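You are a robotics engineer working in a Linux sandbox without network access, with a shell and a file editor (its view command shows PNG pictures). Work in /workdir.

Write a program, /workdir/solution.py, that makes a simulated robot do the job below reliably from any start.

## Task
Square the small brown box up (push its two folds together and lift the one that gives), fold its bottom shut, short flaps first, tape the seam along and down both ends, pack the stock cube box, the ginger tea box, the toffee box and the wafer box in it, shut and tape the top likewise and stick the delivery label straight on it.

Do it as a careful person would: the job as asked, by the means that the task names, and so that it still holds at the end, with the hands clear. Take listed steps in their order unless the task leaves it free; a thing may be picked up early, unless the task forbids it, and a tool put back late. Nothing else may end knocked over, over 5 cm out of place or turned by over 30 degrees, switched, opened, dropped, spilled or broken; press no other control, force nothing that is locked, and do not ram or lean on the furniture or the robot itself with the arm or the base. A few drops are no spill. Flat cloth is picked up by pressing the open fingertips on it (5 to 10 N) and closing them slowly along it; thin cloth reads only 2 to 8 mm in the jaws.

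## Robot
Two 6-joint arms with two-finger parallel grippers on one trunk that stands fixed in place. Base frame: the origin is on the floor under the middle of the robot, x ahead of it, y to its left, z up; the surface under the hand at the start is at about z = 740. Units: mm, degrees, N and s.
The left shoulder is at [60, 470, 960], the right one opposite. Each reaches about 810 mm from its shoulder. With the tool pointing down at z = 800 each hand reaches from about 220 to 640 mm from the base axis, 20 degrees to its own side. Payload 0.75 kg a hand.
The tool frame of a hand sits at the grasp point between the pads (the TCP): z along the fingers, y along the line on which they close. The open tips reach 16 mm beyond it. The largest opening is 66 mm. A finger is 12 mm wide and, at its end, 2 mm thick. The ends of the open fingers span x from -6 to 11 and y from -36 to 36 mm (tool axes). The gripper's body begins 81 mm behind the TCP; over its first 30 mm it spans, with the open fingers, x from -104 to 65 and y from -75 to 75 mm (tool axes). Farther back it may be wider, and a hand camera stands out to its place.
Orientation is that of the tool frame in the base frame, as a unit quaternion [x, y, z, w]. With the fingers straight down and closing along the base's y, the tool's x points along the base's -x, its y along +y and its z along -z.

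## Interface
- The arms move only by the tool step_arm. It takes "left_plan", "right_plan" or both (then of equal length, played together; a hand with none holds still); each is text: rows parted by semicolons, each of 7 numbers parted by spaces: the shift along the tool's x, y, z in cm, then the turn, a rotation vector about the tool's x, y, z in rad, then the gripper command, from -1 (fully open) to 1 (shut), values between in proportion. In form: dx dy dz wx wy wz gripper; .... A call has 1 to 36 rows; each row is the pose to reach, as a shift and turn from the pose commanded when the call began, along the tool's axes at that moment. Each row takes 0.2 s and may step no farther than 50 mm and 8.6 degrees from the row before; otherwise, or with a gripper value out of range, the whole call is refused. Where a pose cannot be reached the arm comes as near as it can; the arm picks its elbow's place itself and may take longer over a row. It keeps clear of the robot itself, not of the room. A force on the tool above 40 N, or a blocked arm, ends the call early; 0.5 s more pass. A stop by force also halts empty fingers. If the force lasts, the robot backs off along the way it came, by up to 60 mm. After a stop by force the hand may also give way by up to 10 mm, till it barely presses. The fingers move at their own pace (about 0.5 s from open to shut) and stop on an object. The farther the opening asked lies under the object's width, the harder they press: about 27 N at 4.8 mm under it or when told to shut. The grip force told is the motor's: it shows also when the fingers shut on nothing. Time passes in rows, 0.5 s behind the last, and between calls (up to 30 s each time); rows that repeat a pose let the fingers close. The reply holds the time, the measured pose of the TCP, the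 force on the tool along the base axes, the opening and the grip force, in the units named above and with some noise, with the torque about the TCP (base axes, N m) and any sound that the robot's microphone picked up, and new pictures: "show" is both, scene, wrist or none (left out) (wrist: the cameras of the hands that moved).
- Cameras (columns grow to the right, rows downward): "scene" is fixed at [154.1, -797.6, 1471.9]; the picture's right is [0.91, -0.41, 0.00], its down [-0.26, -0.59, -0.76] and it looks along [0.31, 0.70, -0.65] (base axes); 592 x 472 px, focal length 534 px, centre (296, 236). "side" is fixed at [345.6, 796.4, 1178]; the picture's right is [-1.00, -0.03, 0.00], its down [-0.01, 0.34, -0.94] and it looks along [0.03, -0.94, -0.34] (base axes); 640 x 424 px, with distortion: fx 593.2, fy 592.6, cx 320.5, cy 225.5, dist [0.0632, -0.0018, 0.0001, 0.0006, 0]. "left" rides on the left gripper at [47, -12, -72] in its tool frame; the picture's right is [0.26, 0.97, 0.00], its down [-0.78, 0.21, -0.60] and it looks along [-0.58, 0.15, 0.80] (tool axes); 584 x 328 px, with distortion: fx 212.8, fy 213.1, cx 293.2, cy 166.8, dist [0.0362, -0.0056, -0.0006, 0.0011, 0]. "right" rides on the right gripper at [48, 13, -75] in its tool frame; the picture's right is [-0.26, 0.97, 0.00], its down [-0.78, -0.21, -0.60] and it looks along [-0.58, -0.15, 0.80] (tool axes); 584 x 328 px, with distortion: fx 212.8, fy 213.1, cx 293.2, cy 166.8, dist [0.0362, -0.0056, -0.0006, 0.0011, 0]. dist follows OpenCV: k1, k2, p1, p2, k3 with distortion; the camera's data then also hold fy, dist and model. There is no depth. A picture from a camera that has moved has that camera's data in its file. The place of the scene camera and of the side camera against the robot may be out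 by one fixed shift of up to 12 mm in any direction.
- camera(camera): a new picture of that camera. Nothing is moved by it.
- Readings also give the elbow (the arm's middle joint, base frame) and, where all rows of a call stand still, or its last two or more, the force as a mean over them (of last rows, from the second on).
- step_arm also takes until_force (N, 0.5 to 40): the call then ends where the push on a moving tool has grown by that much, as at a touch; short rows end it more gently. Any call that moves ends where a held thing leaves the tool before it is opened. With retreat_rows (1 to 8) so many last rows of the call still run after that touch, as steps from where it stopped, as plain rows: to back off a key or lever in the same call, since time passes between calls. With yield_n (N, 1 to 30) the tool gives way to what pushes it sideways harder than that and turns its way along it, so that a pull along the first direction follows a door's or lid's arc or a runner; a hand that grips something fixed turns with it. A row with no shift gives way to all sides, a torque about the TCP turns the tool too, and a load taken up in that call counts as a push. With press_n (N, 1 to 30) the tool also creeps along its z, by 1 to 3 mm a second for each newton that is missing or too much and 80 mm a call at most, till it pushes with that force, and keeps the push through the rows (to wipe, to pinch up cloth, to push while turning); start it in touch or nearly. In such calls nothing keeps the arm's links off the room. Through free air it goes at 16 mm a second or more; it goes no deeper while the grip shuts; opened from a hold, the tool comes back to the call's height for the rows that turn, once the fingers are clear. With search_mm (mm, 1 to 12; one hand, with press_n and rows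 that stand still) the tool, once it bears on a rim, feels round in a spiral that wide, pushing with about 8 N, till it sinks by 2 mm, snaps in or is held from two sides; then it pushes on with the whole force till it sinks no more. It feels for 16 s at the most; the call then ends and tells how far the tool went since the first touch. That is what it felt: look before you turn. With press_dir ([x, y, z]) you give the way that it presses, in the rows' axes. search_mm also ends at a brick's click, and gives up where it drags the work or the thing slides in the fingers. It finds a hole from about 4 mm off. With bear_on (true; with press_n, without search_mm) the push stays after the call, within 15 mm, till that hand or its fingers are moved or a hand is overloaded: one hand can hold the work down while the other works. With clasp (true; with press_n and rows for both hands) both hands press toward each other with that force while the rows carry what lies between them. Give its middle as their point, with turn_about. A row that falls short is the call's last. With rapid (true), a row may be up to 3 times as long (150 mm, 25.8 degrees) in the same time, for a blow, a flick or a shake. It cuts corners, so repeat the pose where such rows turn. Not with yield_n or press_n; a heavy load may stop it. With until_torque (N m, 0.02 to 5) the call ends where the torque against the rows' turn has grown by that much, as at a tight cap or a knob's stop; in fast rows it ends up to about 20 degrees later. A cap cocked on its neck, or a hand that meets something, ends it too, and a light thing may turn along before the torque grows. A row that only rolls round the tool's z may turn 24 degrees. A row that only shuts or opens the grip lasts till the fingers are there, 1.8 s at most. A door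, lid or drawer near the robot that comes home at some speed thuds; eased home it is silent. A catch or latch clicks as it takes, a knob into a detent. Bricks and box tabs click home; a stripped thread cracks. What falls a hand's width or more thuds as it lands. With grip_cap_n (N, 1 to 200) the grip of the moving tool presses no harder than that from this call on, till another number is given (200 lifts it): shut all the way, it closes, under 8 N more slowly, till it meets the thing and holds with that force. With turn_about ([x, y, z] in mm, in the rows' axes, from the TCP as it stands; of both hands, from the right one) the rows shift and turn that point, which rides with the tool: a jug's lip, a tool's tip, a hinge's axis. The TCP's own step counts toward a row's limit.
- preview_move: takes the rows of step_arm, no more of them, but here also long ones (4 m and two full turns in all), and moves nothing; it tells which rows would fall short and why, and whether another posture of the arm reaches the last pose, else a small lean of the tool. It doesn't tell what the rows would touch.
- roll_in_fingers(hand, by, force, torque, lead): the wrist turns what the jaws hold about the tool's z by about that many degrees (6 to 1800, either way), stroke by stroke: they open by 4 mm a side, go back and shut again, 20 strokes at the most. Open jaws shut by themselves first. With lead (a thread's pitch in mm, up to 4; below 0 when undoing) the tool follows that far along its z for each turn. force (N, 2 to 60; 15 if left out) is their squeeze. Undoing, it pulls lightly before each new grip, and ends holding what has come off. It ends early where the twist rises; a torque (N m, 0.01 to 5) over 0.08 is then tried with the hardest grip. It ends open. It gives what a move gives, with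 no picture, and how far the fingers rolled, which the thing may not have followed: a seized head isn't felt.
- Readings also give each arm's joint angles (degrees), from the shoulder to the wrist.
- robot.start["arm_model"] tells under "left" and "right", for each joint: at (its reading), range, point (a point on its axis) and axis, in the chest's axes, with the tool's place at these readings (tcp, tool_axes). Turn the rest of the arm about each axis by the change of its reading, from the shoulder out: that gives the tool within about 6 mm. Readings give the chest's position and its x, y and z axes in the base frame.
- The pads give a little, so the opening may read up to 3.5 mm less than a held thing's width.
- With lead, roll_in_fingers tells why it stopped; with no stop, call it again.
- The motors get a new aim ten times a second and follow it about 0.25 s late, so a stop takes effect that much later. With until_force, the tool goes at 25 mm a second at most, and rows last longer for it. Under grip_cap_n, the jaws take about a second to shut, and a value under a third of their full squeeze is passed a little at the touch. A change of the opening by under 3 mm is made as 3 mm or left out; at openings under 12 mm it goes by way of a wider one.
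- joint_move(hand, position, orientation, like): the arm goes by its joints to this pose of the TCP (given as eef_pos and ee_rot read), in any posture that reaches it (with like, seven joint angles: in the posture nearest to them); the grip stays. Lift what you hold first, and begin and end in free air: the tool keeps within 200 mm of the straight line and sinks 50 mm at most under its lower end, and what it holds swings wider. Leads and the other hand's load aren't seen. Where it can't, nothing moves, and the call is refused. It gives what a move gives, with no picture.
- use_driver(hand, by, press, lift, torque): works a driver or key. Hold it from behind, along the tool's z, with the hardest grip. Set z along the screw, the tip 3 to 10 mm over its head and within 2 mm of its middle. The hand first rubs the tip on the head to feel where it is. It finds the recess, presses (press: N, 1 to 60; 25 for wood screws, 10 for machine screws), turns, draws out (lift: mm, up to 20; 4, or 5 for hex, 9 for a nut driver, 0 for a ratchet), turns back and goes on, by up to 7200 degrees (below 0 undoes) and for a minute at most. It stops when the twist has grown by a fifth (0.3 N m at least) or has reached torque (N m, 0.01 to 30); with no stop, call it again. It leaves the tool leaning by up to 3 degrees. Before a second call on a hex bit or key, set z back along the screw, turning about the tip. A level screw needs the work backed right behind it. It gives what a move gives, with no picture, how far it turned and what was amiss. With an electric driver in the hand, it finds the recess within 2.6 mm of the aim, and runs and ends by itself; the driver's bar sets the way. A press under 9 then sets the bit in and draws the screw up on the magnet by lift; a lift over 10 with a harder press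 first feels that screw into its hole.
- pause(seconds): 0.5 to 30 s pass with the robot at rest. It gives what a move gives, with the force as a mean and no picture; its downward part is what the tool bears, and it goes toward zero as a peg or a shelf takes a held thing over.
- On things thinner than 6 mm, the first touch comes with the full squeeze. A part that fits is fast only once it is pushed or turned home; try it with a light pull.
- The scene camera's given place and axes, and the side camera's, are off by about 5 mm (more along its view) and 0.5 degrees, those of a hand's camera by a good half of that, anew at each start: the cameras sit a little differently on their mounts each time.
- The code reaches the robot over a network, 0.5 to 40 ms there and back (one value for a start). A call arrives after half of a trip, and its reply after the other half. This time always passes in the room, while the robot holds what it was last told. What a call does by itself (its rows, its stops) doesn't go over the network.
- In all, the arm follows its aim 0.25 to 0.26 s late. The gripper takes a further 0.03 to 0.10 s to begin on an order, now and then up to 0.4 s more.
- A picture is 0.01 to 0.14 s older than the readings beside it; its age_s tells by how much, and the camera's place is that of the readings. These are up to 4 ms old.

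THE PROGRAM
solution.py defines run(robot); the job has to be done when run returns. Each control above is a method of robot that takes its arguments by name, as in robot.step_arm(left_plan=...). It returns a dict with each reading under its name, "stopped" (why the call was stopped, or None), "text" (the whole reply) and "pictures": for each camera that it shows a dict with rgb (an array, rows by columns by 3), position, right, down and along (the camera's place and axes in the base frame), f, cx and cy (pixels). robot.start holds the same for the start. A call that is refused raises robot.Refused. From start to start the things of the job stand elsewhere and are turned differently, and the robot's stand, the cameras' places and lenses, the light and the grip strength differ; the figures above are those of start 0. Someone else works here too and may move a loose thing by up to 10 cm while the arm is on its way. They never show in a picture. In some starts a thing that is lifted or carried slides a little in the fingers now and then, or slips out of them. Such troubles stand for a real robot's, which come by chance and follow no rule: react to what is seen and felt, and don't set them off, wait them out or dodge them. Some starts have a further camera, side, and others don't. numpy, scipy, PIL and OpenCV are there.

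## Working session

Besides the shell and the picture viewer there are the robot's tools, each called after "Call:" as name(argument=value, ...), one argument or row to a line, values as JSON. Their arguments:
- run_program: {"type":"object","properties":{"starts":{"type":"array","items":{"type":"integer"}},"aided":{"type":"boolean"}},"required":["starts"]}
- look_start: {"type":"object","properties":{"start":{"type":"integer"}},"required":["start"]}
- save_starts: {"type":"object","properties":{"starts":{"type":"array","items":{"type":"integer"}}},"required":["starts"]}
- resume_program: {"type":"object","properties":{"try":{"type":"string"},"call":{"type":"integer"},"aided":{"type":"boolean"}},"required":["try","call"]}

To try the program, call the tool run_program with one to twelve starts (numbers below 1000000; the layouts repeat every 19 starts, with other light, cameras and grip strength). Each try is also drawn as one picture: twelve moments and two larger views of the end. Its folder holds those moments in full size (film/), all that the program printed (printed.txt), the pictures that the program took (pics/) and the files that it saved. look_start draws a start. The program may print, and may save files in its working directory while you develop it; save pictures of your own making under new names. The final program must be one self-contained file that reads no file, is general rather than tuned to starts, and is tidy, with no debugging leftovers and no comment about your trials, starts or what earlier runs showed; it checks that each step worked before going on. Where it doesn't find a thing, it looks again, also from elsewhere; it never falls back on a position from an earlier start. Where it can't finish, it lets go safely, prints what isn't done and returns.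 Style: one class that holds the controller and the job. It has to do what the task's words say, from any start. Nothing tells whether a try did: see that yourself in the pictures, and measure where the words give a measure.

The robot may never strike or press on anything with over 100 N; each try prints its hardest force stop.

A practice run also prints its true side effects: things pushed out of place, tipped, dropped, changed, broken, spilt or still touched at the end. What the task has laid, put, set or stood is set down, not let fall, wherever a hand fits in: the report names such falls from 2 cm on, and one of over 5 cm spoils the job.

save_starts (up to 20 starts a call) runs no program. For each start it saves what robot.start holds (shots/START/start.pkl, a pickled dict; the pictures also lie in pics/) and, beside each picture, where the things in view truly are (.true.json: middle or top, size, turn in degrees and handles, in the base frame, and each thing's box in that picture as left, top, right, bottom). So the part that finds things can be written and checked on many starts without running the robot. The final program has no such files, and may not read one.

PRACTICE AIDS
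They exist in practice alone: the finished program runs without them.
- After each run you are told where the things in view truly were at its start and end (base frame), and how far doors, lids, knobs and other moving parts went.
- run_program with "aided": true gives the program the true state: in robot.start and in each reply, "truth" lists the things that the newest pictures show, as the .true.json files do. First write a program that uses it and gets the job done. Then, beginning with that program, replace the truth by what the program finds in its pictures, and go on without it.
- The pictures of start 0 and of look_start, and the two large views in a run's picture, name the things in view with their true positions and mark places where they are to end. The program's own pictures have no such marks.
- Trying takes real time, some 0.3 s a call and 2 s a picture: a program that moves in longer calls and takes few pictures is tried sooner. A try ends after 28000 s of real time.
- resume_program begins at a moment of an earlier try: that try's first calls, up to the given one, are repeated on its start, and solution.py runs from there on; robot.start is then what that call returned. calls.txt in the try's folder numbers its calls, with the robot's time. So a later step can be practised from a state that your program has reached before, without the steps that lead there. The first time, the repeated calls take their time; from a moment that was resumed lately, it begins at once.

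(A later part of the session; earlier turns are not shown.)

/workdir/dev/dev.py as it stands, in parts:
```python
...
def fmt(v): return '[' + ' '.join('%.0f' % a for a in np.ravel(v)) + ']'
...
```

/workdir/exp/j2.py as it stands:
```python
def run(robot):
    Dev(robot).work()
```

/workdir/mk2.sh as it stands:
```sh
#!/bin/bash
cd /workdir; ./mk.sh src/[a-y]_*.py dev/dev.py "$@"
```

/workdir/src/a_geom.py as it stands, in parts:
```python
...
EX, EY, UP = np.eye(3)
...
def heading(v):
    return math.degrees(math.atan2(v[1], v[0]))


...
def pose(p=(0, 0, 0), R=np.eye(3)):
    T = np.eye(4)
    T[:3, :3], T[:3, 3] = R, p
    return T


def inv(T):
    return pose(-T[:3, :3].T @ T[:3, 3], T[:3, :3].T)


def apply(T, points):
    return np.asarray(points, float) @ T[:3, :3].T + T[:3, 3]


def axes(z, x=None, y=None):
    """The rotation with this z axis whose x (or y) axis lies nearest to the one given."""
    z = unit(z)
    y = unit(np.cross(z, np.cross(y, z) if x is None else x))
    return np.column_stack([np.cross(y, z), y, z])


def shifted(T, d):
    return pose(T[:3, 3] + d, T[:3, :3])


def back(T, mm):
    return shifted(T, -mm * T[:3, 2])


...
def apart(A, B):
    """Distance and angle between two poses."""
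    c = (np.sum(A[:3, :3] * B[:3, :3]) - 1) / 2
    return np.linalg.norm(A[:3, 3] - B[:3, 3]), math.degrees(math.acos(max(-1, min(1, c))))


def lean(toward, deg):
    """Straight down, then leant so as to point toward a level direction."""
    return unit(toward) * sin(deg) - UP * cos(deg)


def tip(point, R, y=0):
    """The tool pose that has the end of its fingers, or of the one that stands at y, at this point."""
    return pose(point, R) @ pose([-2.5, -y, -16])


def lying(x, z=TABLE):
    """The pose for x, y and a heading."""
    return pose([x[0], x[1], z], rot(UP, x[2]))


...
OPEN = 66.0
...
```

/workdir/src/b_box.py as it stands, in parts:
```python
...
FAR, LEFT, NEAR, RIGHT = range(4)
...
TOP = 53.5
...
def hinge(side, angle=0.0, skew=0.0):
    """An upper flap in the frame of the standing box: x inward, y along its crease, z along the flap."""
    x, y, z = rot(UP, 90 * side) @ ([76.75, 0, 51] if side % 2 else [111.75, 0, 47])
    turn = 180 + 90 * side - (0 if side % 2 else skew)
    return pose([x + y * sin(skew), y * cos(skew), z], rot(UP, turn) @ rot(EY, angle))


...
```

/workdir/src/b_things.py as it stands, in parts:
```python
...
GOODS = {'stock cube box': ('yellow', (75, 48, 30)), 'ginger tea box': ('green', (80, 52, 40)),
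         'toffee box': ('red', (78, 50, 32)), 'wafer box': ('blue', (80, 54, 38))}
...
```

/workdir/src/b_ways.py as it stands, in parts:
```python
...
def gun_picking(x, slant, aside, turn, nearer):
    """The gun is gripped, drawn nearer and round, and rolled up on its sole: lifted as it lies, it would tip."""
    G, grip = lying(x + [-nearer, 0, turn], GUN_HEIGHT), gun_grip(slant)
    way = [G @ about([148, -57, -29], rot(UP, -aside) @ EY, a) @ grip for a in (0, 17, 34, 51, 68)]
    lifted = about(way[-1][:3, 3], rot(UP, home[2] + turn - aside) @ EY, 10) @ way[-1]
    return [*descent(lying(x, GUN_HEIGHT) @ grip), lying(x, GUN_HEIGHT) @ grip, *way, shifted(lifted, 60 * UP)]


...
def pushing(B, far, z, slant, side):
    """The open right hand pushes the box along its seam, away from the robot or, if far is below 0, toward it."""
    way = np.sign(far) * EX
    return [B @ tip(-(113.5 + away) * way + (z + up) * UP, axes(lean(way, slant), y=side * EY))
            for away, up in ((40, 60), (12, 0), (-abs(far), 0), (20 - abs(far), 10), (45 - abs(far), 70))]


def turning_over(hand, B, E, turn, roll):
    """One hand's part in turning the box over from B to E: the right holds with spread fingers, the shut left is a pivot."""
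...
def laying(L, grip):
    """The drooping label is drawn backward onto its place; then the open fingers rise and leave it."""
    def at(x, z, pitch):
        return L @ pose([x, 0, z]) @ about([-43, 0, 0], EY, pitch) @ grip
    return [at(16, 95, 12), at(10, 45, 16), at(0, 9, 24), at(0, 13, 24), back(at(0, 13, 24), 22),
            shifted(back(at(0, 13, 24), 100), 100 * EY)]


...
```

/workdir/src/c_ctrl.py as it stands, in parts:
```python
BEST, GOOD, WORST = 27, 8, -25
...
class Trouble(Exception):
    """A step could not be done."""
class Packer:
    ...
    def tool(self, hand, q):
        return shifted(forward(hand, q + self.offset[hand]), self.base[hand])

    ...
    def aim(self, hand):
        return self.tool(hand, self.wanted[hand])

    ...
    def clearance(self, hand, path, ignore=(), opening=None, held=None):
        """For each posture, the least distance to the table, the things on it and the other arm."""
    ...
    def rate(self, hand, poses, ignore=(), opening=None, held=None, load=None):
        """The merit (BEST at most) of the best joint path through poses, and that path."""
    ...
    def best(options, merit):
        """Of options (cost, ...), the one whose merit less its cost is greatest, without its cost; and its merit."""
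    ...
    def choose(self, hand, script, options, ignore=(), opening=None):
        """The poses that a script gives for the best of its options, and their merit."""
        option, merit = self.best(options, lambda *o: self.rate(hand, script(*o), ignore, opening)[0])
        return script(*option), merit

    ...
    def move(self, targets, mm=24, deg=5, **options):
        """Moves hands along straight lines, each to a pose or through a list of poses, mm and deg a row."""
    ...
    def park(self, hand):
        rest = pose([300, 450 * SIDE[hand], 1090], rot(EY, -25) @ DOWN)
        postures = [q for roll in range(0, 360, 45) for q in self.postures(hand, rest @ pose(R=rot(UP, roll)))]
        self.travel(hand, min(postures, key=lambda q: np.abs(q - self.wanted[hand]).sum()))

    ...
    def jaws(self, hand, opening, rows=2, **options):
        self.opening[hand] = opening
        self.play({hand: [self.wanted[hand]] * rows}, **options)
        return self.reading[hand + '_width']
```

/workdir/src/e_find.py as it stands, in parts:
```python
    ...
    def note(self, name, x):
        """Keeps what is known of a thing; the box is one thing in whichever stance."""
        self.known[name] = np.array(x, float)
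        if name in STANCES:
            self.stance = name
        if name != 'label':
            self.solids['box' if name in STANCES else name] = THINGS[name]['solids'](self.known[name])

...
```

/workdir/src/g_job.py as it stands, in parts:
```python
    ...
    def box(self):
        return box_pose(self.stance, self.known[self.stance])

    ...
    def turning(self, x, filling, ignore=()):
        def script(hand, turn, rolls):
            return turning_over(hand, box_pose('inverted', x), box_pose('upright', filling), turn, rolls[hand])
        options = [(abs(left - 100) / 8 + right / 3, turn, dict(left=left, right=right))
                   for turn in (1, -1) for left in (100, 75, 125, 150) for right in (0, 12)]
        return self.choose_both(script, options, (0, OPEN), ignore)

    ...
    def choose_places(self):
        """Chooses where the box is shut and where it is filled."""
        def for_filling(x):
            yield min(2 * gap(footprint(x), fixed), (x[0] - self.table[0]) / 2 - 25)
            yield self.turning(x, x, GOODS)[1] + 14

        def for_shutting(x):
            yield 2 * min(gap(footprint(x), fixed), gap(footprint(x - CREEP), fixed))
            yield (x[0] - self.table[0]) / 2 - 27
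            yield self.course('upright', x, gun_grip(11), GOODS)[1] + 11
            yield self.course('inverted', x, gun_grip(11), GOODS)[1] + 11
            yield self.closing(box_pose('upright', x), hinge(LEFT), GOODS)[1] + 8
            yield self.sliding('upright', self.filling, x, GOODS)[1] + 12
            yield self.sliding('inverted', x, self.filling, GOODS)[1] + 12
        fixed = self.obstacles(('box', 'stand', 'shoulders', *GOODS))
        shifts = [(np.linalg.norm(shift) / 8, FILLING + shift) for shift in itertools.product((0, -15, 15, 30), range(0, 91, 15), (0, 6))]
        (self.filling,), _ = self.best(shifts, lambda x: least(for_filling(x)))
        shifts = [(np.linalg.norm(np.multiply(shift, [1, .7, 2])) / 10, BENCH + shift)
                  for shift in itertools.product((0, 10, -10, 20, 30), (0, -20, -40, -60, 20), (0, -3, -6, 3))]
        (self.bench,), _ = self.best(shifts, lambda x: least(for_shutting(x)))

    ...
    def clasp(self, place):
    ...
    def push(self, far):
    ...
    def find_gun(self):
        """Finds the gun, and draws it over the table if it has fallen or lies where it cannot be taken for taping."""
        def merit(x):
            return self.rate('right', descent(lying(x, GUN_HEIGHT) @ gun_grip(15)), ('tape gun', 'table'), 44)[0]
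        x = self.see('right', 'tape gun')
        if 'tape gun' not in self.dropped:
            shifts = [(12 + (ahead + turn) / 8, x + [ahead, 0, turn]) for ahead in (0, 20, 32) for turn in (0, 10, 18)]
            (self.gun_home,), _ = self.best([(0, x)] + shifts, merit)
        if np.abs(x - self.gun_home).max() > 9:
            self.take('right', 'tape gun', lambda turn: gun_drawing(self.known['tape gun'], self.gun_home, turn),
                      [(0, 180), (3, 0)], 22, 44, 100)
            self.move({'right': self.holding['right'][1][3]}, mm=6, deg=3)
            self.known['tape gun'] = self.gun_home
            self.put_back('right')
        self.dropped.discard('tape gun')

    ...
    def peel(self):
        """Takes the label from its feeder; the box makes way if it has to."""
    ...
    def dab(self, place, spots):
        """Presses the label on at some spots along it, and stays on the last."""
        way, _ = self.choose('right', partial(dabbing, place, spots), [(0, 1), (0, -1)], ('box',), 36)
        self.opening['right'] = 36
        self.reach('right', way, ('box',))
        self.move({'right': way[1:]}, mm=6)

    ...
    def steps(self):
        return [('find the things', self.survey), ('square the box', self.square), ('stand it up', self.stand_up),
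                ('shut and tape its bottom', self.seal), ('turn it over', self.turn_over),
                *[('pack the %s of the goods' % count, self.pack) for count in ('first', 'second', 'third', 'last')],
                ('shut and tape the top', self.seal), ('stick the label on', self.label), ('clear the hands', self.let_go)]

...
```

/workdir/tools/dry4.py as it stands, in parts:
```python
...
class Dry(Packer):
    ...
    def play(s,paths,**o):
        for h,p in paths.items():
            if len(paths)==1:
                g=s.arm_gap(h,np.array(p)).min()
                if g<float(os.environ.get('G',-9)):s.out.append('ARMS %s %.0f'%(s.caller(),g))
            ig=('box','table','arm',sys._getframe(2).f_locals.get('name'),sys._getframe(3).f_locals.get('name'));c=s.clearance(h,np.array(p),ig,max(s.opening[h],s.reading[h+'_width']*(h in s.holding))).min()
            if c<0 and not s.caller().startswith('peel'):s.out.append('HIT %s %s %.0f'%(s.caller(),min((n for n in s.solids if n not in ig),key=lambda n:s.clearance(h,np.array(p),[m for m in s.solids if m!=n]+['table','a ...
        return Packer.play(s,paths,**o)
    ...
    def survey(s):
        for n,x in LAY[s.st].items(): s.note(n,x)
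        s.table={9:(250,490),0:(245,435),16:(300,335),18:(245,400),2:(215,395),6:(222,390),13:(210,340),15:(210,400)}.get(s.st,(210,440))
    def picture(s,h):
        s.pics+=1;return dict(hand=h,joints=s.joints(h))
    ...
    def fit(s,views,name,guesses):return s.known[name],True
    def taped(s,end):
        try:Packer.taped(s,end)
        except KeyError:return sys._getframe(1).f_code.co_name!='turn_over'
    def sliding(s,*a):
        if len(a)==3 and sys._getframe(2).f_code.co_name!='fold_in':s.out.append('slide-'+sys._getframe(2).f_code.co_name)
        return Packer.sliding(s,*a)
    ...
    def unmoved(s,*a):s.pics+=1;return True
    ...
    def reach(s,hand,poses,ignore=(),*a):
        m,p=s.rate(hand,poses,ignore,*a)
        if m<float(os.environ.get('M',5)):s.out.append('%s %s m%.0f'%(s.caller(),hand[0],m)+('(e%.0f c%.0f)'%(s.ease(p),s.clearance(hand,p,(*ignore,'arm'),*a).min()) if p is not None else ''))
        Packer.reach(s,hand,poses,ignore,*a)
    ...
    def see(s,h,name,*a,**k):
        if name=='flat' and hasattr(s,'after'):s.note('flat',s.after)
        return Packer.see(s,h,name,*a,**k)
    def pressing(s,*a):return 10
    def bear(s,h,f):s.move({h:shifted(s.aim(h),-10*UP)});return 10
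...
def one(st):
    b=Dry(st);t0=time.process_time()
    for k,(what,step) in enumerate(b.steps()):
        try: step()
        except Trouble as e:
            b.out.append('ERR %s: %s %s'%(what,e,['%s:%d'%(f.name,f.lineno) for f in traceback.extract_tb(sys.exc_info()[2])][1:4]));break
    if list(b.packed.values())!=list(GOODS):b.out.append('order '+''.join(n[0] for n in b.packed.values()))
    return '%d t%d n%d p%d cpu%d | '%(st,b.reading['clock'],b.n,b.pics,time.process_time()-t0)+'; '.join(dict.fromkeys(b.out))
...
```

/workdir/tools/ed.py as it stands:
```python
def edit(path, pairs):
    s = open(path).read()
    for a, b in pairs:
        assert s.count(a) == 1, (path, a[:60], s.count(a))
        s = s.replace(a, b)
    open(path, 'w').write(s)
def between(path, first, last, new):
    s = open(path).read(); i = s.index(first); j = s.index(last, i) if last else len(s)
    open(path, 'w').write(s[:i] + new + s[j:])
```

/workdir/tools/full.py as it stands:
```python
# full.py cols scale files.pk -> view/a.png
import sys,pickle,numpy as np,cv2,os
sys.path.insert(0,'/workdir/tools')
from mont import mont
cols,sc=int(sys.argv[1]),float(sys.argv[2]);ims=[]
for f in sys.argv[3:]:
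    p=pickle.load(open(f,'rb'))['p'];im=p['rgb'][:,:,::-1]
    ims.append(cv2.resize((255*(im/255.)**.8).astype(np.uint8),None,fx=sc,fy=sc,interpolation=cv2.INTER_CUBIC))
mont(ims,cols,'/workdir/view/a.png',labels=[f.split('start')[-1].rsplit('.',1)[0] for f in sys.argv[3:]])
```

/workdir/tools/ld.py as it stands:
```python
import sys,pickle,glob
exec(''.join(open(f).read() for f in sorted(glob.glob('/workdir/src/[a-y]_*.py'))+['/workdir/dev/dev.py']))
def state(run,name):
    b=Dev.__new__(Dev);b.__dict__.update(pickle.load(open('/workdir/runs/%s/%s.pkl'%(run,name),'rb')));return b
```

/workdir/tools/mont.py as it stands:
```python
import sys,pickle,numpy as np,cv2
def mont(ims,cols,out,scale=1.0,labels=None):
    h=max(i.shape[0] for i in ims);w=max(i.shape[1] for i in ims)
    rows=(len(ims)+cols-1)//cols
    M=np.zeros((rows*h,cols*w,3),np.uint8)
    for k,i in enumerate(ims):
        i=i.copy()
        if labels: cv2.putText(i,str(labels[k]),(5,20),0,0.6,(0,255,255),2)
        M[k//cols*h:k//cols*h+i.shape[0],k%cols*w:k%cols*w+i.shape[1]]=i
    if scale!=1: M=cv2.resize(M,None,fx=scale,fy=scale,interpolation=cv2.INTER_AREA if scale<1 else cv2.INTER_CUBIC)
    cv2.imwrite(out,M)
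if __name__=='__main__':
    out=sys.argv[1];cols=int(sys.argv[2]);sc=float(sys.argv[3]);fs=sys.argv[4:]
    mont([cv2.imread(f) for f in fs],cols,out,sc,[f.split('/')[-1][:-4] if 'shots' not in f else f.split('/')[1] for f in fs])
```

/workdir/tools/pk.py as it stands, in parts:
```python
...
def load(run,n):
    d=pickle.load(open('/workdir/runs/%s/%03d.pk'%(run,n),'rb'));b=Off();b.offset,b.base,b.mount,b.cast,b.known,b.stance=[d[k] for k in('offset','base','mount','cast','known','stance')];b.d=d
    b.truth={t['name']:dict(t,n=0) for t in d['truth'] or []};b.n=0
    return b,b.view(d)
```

```bash
cd /workdir && python3 tools/full.py 2 1 runs/075_start7/{468,474,476,490}.pk; ./lg 075_start7 466 492 'travel|MARK' | cut -c1-150 | sed -E 's/ (stock|ginge|toffe|wafer) .*//'
```

```text
fit 468 see/fit:1178 [592.9 141.6 -22.5] hits [59] of [68] doubt 0.3
SAW feeder [593 142 -23] error [-5 6 0]
470 peel/settle:1819 L [497 182 821] e[-1 -1 -1] F[-3 2 2] w25.7
471 label/peel:1820 L [539 166 820] e[-1 0 0] F[-4 2 2] w25.7
472 peel/jaws:1821 L [539 165 820] e[-1 0 0] F[-10 6 9] w2.3 g22 deliv [598 136 817] y-113 t0
473 label/peel:1822 L [437 208 937] e[-1 0 -3] F[-1 1 -3] w0.3 deliv [490 183 907] y-115 t32
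fit 476 see/fit:1178 [ 360.8 -122.5 -29.3 0.3 90.2 92.3 90.1 92.2] hits [119] of [131] doubt 0.5
SAW upright [361 -122 -29 0 90 92 90 92] error [-2 4 1]
478 label:1835 L [315 -95 873] e[2 0 7] F[-3 8 8] w0.3 deliv [370 -121 858] y-121 t3
480 label/dab:1853 R [400 -144 861] e[1 0 6] F[-2 -2 16] w35.0 deliv [370 -121 857] y-121 t1
481 label:1838 L [315 -93 869] e[1 2 -1] F[1 2 -2] w14.5 deliv [368 -120 852] y-121 t0
482 label:1839 L [303 -81 880] e[0 1 -5] F[2 -5 -3] w14.5 deliv [367 -119 845] y-121 t0
483 label:1840 L [262 63 934] e[-2 0 -2] F[1 -4 -1] w14.5
484 label:1842 R [400 -146 886] e[0 -1 -4] F[0 0 -2] w36.0
486 label/dab:1853 R [328 -105 876] e[-1 0 -2] F[1 1 2] w36.0
487 label/dab:1853 R [330 -104 860] e[0 1 6] F[-1 -4 19] w37.3
488 label:1844 R [329 -104 910] e[-1 1 -5] F[0 -1 -2] w36.0
fit 490 see/fit:1178 [ 365.9 -112.8 -31. ] hits [64] of [64] doubt 0.3
SAW label [366 -113 -31] error [-1 6 0]
```

View /workdir/view/a.png

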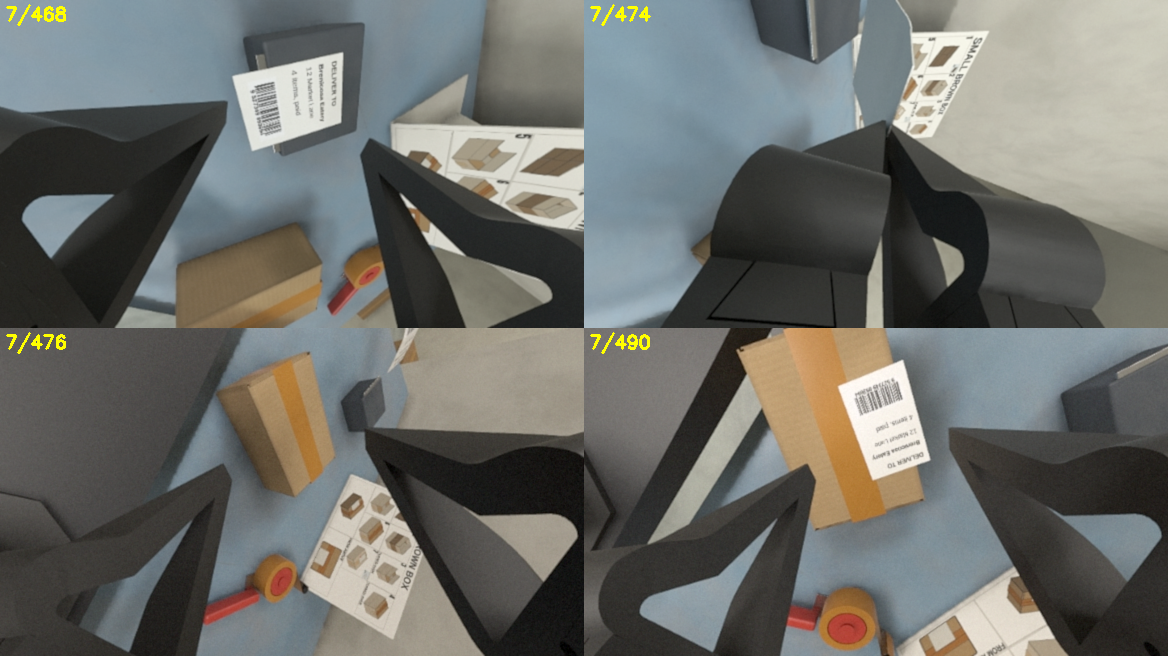

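```bash
cd /workdir && ./lg 075_start7 475 477 'MARK' | cut -c1-330; python3 - <<'EOF'
import pickle
exec(open('tools/dry4.py').read().split("def one(")[0])
b=Dry(7); b.__dict__.update(pickle.load(open('runs/075_start7/m10.pkl','rb')))
f=open('runs/075_start7/paths.pkl','rb')
try:
    while True:
        n,h,p,q=pickle.load(f)
        if n==477:
            print(h,fmt(b.clearance(h,p,[k for k in b.solids if k!='box']+['arm','table'],0)))
            print([fmt(b.tool(h,q)[:3,3]) for q in p[::2]])
except EOFError: pass
EOF
cat /tmp/dry4.txt | cut -c1-420
```

```text
475 see/travel:1172 R [158 -275 1083] e[0 3 -1] F[2 2 1]
fit 476 see/fit:1178 [ 360.8 -122.5 -29.3 0.3 90.2 92.3 90.1 92.2] hits [119] of [131] doubt 0.5
SAW upright [361 -122 -29 0 90 92 90 92] error [-2 4 1]
477 reach/travel:992 L [324 -101 945] e[-2 1 -4] F[-2 3 1] small [375 -97 792] y-35 t90 stock [312 -96 762] y-35 t0 ginge [349 -229 767] y-33 t0 toffe [265 -164 763] y146 t0 wafer [394 -160 766] y-34 t0 deliv [375 -122 910] y-121 t38
left [211 201 188 165 138 114 94 77 67 65 65 53 55 61 57 50 52 64 77 83 85 85]
['[436 197 940]', '[422 144 935]', '[402 89 929]', '[380 40 925]', '[358 -4 922]', '[347 -24 922]', '[371 13 898]', '[375 16 895]', '[361 -26 910]', '[340 -76 934]', '[326 -101 949]']
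0 t221 n80 p13 cpu9 | bench [355 -130 -34]; drag 130 [-28 28]->[466 -245 -54]; tof->[463 40]; ERR shut and tape its bottom: the long flaps are not down ['seal:1847', 'shut:1707']; order 
1 t180 n60 p10 cpu4 | bench [355 -130 -34]; ERR shut and tape its bottom: the long flaps are not down ['seal:1847', 'shut:1707']; order 
2 t246 n93 p15 cpu7 | bench [355 -130 -34]; drag -130 [0 100]->[368 -175 -107]; gin->[265 80]; l sto[-12, 9, 1]; sto->[400 160]; ERR shut and tape its bottom: the long flaps are not down ['seal:1847', 'shut:1707']; order 
3 t180 n61 p10 cpu6 | bench [355 -130 -34]; fill [355 -220 0]; ERR shut and tape its bottom: the long flaps are not down ['seal:1847', 'shut:1707']; order 
```

```bash
cd /workdir && pkill -f dry4.py; sed -i 's/def pressing(s,\*a):return 10/def pressing(s,*a):return 22/; s/def taped(s,end):/def taped(s,end,looks=3):/' tools/dry4.py && python3 - <<'EOF'
exec(open('tools/ed.py').read())
between('src/g_job.py',"        self.picture('left')\n\n    def label(self):",'    def dab(self','''
    def label_error(self, place):
        """The label's pose as seen from the place where it should lie."""
        self.note('label', [*place[:2, 3], heading(place[:, 0])])
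        return inv(place) @ lying(self.see('right', 'label'), place[2, 3])

    def lay_label(self):
        """Lays the label on the box without letting go of it, and again if it lies askew. Gives its place and the hand's way."""
        self.busy = {'left'}
        for _ in range(3):
            self.see('right', 'upright')
            places = [(aside / 10, self.box() @ pose([0, aside, TOP])) for aside in (0, 12, 25)]
            (place,), _ = self.best(places, lambda place: self.rate('left', laying(place, self.pinch), ('box',))[0])
            lay, self.held['left'] = laying(place, self.pinch), np.array([[0, 0, 65, 50.]])
            self.reach('left', lay, ('box',))
            self.held['left'] = np.zeros((0, 4))
            if self.unmoved('right', 'upright'):
                self.move({'left': lay[1:3]}, mm=6, deg=3)
                error = self.label_error(place) if self.setbacks < 2 else pose()
                if np.less(apart(error, pose()), (18, 4)).all():
                    return place, lay
                self.move({'left': lay[1::-1]}, mm=8, deg=3)
                self.pinch = inv(error) @ self.pinch
        raise Trouble('the label does not lie straight')

    def label(self):
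        if self.pinch is None:
            self.peel()
        place, lay = self.lay_label()
        self.dab(place, [38])
        self.opening['left'], self.pinch = 14, None
        self.move({'left': [lay[3], lay[3]]})
        self.move({'left': lay[4]}, mm=4)
        self.move({'left': lay[5]})
        self.busy.clear()
        self.move({'right': shifted(self.aim('right'), 35 * UP)})
        self.dab(place, [14, -14, -42])
        self.move({'right': shifted(self.aim('right'), 60 * UP)})
        print('The label lies %.0f mm and %.0f degrees off its place.' % apart(self.label_error(place), pose()))

''')
EOF
timeout 560 python3 tools/dry4.py 2>&1 | sed -E 's/bench [^;]*; //; s/fill [^;]*; //; s/drag [^;]*; //; s/[a-z]{3}->[^;]*; //g' | cut -c1-330
```

```text
multiprocessing.pool.RemoteTraceback: 
"""
Traceback (most recent call last):
  File "/workdir/tools/dry4.py", line 82, in one
    try: step()
         ~~~~^^
  File "<string>", line 1848, in seal
  File "<string>", line 1792, in tape
  File "<string>", line 1753, in take_gun
  File "/workdir/tools/dry4.py", line 59, in take
    o=Packer.take(s,h,name,*a)
  File "<string>", line 1293, in take
  File "<string>", line 1288, in plan
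  File "<string>", line 838, in best
  File "<string>", line 1288, in <lambda>
  File "<string>", line 1753, in <lambda>
  File "<string>", line 485, in gun_picking
NameError: name 'home' is not defined
"""

The above exception was the direct cause of the following exception:

Traceback (most recent call last):
  File "/workdir/tools/dry4.py", line 90, in <module>
    for r in P.imap(one,[int(a) for a in sys.argv[1:]] or range(19)):print(r,flush=True)
             ~~~~~~^^^^^^^^^^^^^^^^^^^^^^^^^^^^^^^^^^^^^^^^^^^^^^^^^
NameError: name 'home' is not defined
```

```bash
cd /workdir && sed -i 's/rot(UP, home\[2\] + turn - aside)/rot(UP, x[2] + turn - aside)/' src/b_ways.py
timeout 570 python3 tools/dry4.py 2>&1 | sed -E 's/bench [^;]*; //; s/fill [^;]*; //; s/drag [^;]*; //; s/[a-z]{3}->[^;]*; //g' | cut -c1-330
```

```text
0 t1151 n372 p77 cpu22 | slide-slide
1 t1078 n340 p72 cpu17 | slide-slide
2 t1152 n371 p77 cpu21 | l sto[-12, 9, 1]; slide-slide; r waf[24, 28, -1]
3 t1132 n354 p74 cpu25 | slide-slide; l sto[12, -9, -1]
4 t1120 n355 p74 cpu29 | slide-slide
5 t1164 n368 p76 cpu26 | slide-slide
6 t1196 n388 p79 cpu26 | fold:1646 r m5(e2 c146); slide-slide; clasp:1571 l m-2(e2 c4)
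7 t1143 n366 p76 cpu20 | slide-slide
8 t1180 n383 p80 cpu22 | l tof[0, 9, 1]; slide-slide
9 t1104 n349 p74 cpu18 | slide-slide
10 t1090 n339 p72 cpu20 | slide-slide
multiprocessing.pool.RemoteTraceback: 
"""
Traceback (most recent call last):
  File "/workdir/tools/dry4.py", line 82, in one
    try: step()
         ~~~~^^
  File "<string>", line 1848, in seal
  File "<string>", line 1792, in tape
  File "<string>", line 1749, in take_gun
  File "<string>", line 1743, in find_gun
  File "<string>", line 1331, in put_back
  File "<string>", line 1315, in put
  File "<string>", line 969, in move
  File "/workdir/tools/dry4.py", line 25, in play
    g=s.arm_gap(h,np.array(p)).min()
      ~~~~~~~~~^^^^^^^^^^^^^^^
  File "<string>", line 770, in arm_gap
  File "<string>", line 757, in balls
ValueError: operands could not be broadcast together with shapes (1,0) (6,) 
"""

The above exception was the direct cause of the following exception:

Traceback (most recent call last):
  File "/workdir/tools/dry4.py", line 90, in <module>
    for r in P.imap(one,[int(a) for a in sys.argv[1:]] or range(19)):print(r,flush=True)
             ~~~~~~^^^^^^^^^^^^^^^^^^^^^^^^^^^^^^^^^^^^^^^^^^^^^^^^^
ValueError: operands could not be broadcast together with shapes (1,0) (6,) 
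```

```bash
cd /workdir && sed -i 's/^        for h,p in paths.items():$/        for h,p in paths.items():\n            if not len(p):continue/' tools/dry4.py && sed -i "s/ and sys._getframe(2).f_code.co_name!='fold_in':s.out.append('slide-'+sys._getframe(2)/ and sys._getframe(3).f_code.co_name!='fold_in':s.out.append('slide-'+sys._getframe(3)/" tools/dry4.py && timeout 570 python3 tools/dry4.py 11 12 13 14 15 16 17 18 2>&1 | sed -E 's/bench [^;]*; //; s/fill [^;]*; //; s/drag [^;]*; //; s/[a-z]{3}->[^;]*; //g' | cut -c1-330; python3 - <<'EOF'
exec(open('tools/dry4.py').read().split("def one(")[0])
for lay in (8,11):
  b=Dry(lay); b.survey(); b.park('left')
  for stance in ('upright','inverted'):
    for x,far in (((390,-146,-33),-35),((430,-166,-33),-80),((325,-110,-33),35),((420,-235,0),-50),((335,-235,0),35),((380,-140,0),-25)):
        b.note(stance,np.r_[x,0,0,0,0,0])
        sc=partial(pushing,b.box(),far,25 if stance=='upright' else -10)
        print(stance[0],x,far,[(round(b.rate('right',sc(s,d),('box',),OPEN)[0]),round(b.rate('right',sc(s,d)[:2],(),OPEN)[0])) for s in (30,45,60) for d in (1,-1)])
EOF
```

```text
11 t423 n141 p27 cpu26 | r tap[180]; slide-turn_over; turn_over:1558 l m-27(e12 c-6); ERR turn it over: the left hand cannot get at its work ['turn_over:1558', 'together:1390', 'reach:56']; order 
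12 t1099 n341 p72 cpu17 | slide-turn_over
13 t1174 n374 p77 cpu24 | slide-turn_over
14 t1128 n357 p74 cpu30 | slide-turn_over; l tof[24, 9, -1]
15 t1153 n374 p77 cpu20 | slide-turn_over
16 t415 n125 p25 cpu33 | fold:1646 r m-0(e2 c143); slide-turn_over; turn_over:1558 l m-999; ERR turn it over: the left hand cannot get at its work ['turn_over:1558', 'together:1390', 'reach:56']; order 
17 t1131 n366 p77 cpu23 | slide-turn_over
18 t1061 n336 p72 cpu18 | slide-turn_over
The label lies 0 mm and 0 degrees off its place.
u (390, -146, -33) -35 [(23, 1), (23, 19), (-999, -999), (-999, -999), (-999, -999), (-999, -999)]
u (430, -166, -33) -80 [(-999, -999), (-999, -999), (-999, -999), (-999, -999), (-999, -999), (-999, -999)]
u (325, -110, -33) 35 [(10, 10), (-11, -11), (-25, -25), (-61, -61), (-153, -153), (-274, -274)]
u (420, -235, 0) -50 [(-999, -999), (-999, -999), (-999, -999), (-999, -999), (-999, -999), (-999, -999)]
u (335, -235, 0) 35 [(20, 20), (16, 3), (-20, -20), (-62, -62), (-153, -153), (-272, -272)]
u (380, -140, 0) -25 [(-999, -999), (-999, -999), (-999, -999), (-999, -999), (-999, -999), (-999, -999)]
i (390, -146, -33) -35 [(19, -6), (20, -1), (-999, -999), (-999, -999), (-999, -999), (-999, -999)]
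i (430, -166, -33) -80 [(-999, -999), (-999, -999), (-999, -999), (-999, -999), (-999, -999), (-999, -999)]
i (325, -110, -33) 35 [(26, 4), (26, 1), (26, 23), (26, 26), (19, 19), (-79, -79)]
i (420, -235, 0) -50 [(-999, -999), (-999, -999), (-999, -999), (-999, -999), (-999, -999), (-999, -999)]
i (335, -235, 0) 35 [(26, 4), (25, 1), (26, 23), (25, 25), (20, 20), (-78, -78)]
i (380, -140, 0) -25 [(-999, -999), (-999, -999), (-999, -999), (-999, -999), (-999, -999), (-999, -999)]
u (390, -146, -33) -35 [(23, 1), (23, 19), (-999, -999), (-999, -999), (-999, -999), (-999, -999)]
u (430, -166, -33) -80 [(-999, -999), (-999, -999), (-999, -999), (-999, -999), (-999, -999), (-999, -999)]
u (325, -110, -33) 35 [(10, 10), (-11, -11), (-25, -25), (-61, -61), (-153, -153), (-274, -274)]
u (420, -235, 0) -50 [(-999, -999), (-999, -999), (-999, -999), (-999, -999), (-999, -999), (-999, -999)]
u (335, -235, 0) 35 [(20, 20), (16, 3), (-20, -20), (-62, -62), (-153, -153), (-272, -272)]
u (380, -140, 0) -25 [(-999, -999), (-999, -999), (-999, -999), (-999, -999), (-999, -999), (-999, -999)]
i (390, -146, -33) -35 [(19, -6), (20, -1), (-999, -999), (-999, -999), (-999, -999), (-999, -999)]
i (430, -166, -33) -80 [(-999, -999), (-999, -999), (-999, -999), (-999, -999), (-999, -999), (-999, -999)]
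i (325, -110, -33) 35 [(26, 4), (26, 1), (26, 23), (26, 26), (19, 19), (-79, -79)]
i (420, -235, 0) -50 [(-999, -999), (-999, -999), (-999, -999), (-999, -999), (-999, -999), (-999, -999)]
i (335, -235, 0) 35 [(26, 4), (25, 1), (26, 23), (25, 25), (20, 20), (-78, -78)]
i (380, -140, 0) -25 [(-999, -999), (-999, -999), (-999, -999), (-999, -999), (-999, -999), (-999, -999)]
```

```bash
cd /workdir && python3 - <<'EOF'
exec(open('tools/ed.py').read())
between('src/b_ways.py','def pushing(','def turning_over(','''def towing(B, flap, far, slant, side):
    """The right hand pinches a standing long flap and draws the box along its seam by it."""
    grip = B @ flap @ tip([0, 0, 45], axes(lean(EY, slant), y=side * EX))
    end = shifted(grip, far * B[:3, 0])
    return [back(grip, 75), grip, end, back(end, 75)]


''')
between('src/g_job.py','    def push(self','    def bend_long_flaps','''    def tow(self, far):
        x, options = self.known[self.stance], [(abs(slant) / 4, slant, side) for slant in (0, 15, -15) for side in (1, -1)]
        way, merit = self.choose('right', partial(towing, self.box(), hinge(RIGHT, x[4 + RIGHT], x[3]), far), options, ('box',), 50)
        if merit > WORST:
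            self.opening['right'] = 50
            self.reach('right', way, ('box',))
            self.move({'right': way[1]}, mm=12)
            self.jaws('right', 0)
            self.move({'right': way[2]}, mm=6)
            self.jaws('right', 50)
            self.move({'right': way[3]})
            self.note(self.stance, np.r_[apply(lying(x), far * EX)[:2], x[2:]])
        return merit > WORST

    def slide(self, place, within=18):
        """Brings the standing box to a place between both hands. They hardly take it along its seam: that way it is towed."""
        for _ in range(3):
            x = self.known[self.stance]
            ahead, aside = (place - x[:3])[:2] @ lying(x)[:2, :2]
            in_line = max(abs(aside), 2.5 * abs(x[2] - place[2])) < within
            if in_line and abs(ahead) < within:
                return
            if not (self.tow(ahead) if in_line and x[4 + RIGHT] < 20 else self.clasp(place)):
                return
            self.see('right', self.stance)

''')
EOF
timeout 570 python3 tools/dry4.py 11 16 2>&1 | sed -E 's/bench [^;]*; //; s/fill [^;]*; //; s/drag [^;]*; //; s/[a-z]{3}->[^;]*; //g' | cut -c1-330; python3 - <<'EOF'
exec(open('tools/dry4.py').read().split("def one(")[0])
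for lay in (8,):
  b=Dry(lay); b.survey(); b.park('left')
  for stance in ('upright','inverted'):
    for x,far in (((390,-146,-33),-35),((430,-166,-33),-80),((325,-110,-33),35)):
        b.note(stance,np.r_[x,0,0,0,0,0])
        sc=partial(towing,b.box(),hinge(RIGHT,-5),far)
        print(stance[0],x,far,[round(b.rate('right',sc(s,d),('box',),OPEN)[0]) for s in (0,15,-15) for d in (1,-1)])
EOF
nproc; ./mk2.sh exp/j2.py
```

```text
11 t423 n141 p27 cpu30 | r tap[180]; slide-turn_over; turn_over:1558 l m-27(e12 c-6); ERR turn it over: the left hand cannot get at its work ['turn_over:1558', 'together:1390', 'reach:56']; order 
16 t1163 n374 p76 cpu52 | fold:1650 r m-0(e2 c143); slide-turn_over; r sto[36, 28, 1]; take_gun:1762 r m0(e13 c9)
The label lies 0 mm and 0 degrees off its place.
u (390, -146, -33) -35 [26, 26, 27, 26, 26, 26]
u (430, -166, -33) -80 [27, 26, 27, 26, 26, 26]
u (325, -110, -33) 35 [26, 26, 26, 26, 26, 26]
i (390, -146, -33) -35 [27, 26, 27, 26, 26, 26]
i (430, -166, -33) -80 [27, 26, 27, 26, 27, 26]
i (325, -110, -33) 35 [27, 26, 27, 26, 26, 26]
2
```

```bash
cd /workdir && python3 - <<'EOF'
exec(open('tools/dry4.py').read().split("def one(")[0])
b=Dry(11)
try:
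    for w,s in b.steps()[:5]: s()
except Trouble as e: print(e,b.out)
print({k:fmt(v[:3]) for k,v in b.known.items()},b.bench,b.filling)
ways,m=b.turning(b.known['inverted'],b.filling); print(m)
p=b.rate('left',ways['left'],('box',),0)[1]
for n in b.solids: print(n, round(b.clearance('left',p,[m for m in b.solids if m!=n]+['table','arm'],0).min()),end='; ')
EOF
grep -h "SAW inverted" runs/075_start30/log.txt | tail -2; python3 -c "
import pickle;d=pickle.load(open('/workdir/runs/075_start30/m4.pkl','rb'));print(d['filling'],d['bench'])"
```

```text
the left hand cannot get at its work ['bench [355 -130 -34]', 'fill [355 -160 0]', 'drag 130 [49 -49]->[391 -209 -91]', 'gin->[490 320]', 'r tap[180]', 'slide-turn_over', 'turn_over:1558 l m-27(e12 c-6)']
{'flat': '[391 -209 -91]', 'stock cube box': '[231 85 1]', 'ginger tea box': '[490 320 -165]', 'toffee box': '[330 294 -62]', 'wafer box': '[295 193 -5]', 'feeder': '[482 155 29]', 'tape gun': '[346 -496 21]', 'leaflet': '[662 -268 6]', 'tube': '[391 -213 -1]', 'inverted': '[355 -160 0]'} [ 355. -130.  -34.] [ 355. -160.    0.]
-26.536335152707125
stand 88; shoulders 140; box -6; stock cube box 31; toffee box 95; wafer box 38; feeder -6; leaflet 223; ginger tea box 150; tape gun 332; SAW inverted [341 -114 -30 0 87 90 90 90] error [2 -3 -0]
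SAW inverted [330 -155 -1 -1 85 89 90 90] error [3 2 0]
[ 355. -160.    0.] [ 355. -130.  -34.]
```

```bash
cd /workdir && timeout 500 python3 - <<'EOF'
exec(open('tools/dry4.py').read().split("def one(")[0])
b=Dry(11); b.survey()
for gun in ([346,-496,3],[378,-496,13]):
  b.note('tape gun',gun); print(gun)
  for h in (-8,0,8):
    for x in (325,340,355):
        print(h,x,[round(b.turning(np.array([x,y,h]),np.array([x,y,h]),GOODS)[1]) for y in range(-235,-144,15)])
EOF
```

```text
[346, -496, 3]
-8 325 [-41, 1, 14, 14, 14, 14, 14]
-8 340 [-42, -23, 10, 17, 17, 17, 16]
-8 355 [-44, -28, 1, 14, 16, 12, 7]
0 325 [-68, -22, -26, -3, 18, 22, 22]
0 340 [-95, -94, -98, -60, 3, 24, 25]
0 355 [-170, -169, -155, -101, -38, 17, 24]
8 325 [-193, -197, -178, -116, -53, 10, 25]
8 340 [-225, -220, -220, -157, -94, -31, 18]
8 355 [-225, -225, -216, -148, -81, -12, 13]
[378, -496, 13]
-8 325 [6, 15, 14, 14, 14, 14, 14]
-8 340 [-17, 10, 16, 17, 17, 17, 16]
-8 355 [-20, -2, 13, 17, 16, 12, 7]
0 325 [-25, 3, 19, 22, 22, 22, 22]
0 340 [-24, -22, 16, 22, 23, 24, 25]
0 355 [-39, -34, -41, -11, 20, 23, 24]
8 325 [-52, -60, -68, -32, 16, 25, 25]
8 340 [-125, -133, -138, -83, -28, 17, 25]
8 355 [-189, -206, -189, -134, -80, -25, 18]
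```

```bash
cd /workdir && python3 - <<'EOF'
exec(open('tools/ed.py').read())
edit('src/g_job.py',[("(12 + (ahead + turn) / 8, x + [ahead, 0, turn]) for ahead in (0, 20, 32) for turn in (0, 10, 18)","(11 + ahead / 20 + turn / 3, x + [ahead, 0, turn]) for ahead in (0, 30) for turn in (0, 9, 16)"),
("itertools.product((0, -15, 15, 30), range(0, 91, 15), (0, 6))","itertools.product((0, -15, 15, 30), range(0, 91, 15), (0, 6, -6))")])
EOF
timeout 570 python3 tools/dry4.py 11 4 3 5 2>&1 | sed -E 's/drag [^;]*; //; s/[a-z]{3}->[^;]*; //g' | cut -c1-330; ./mk2.sh exp/j2.py
```

```text
11 t1157 n371 p76 cpu42 | bench [355 -130 -34]; fill [355 -175 -6]; r tap[180]; slide-turn_over
4 t1105 n353 p73 cpu31 | bench [345 -130 -37]; fill [370 -205 0]; slide-turn_over
3 t1115 n352 p73 cpu22 | bench [355 -130 -34]; fill [355 -220 0]; slide-turn_over; l sto[12, -9, -1]
5 t1136 n364 p75 cpu21 | bench [355 -130 -34]; fill [355 -220 0]; slide-turn_over
The label lies 0 mm and 0 degrees off its place.
The label lies 0 mm and 0 degrees off its place.
The label lies 0 mm and 0 degrees off its place.
The label lies 0 mm and 0 degrees off its place.
```

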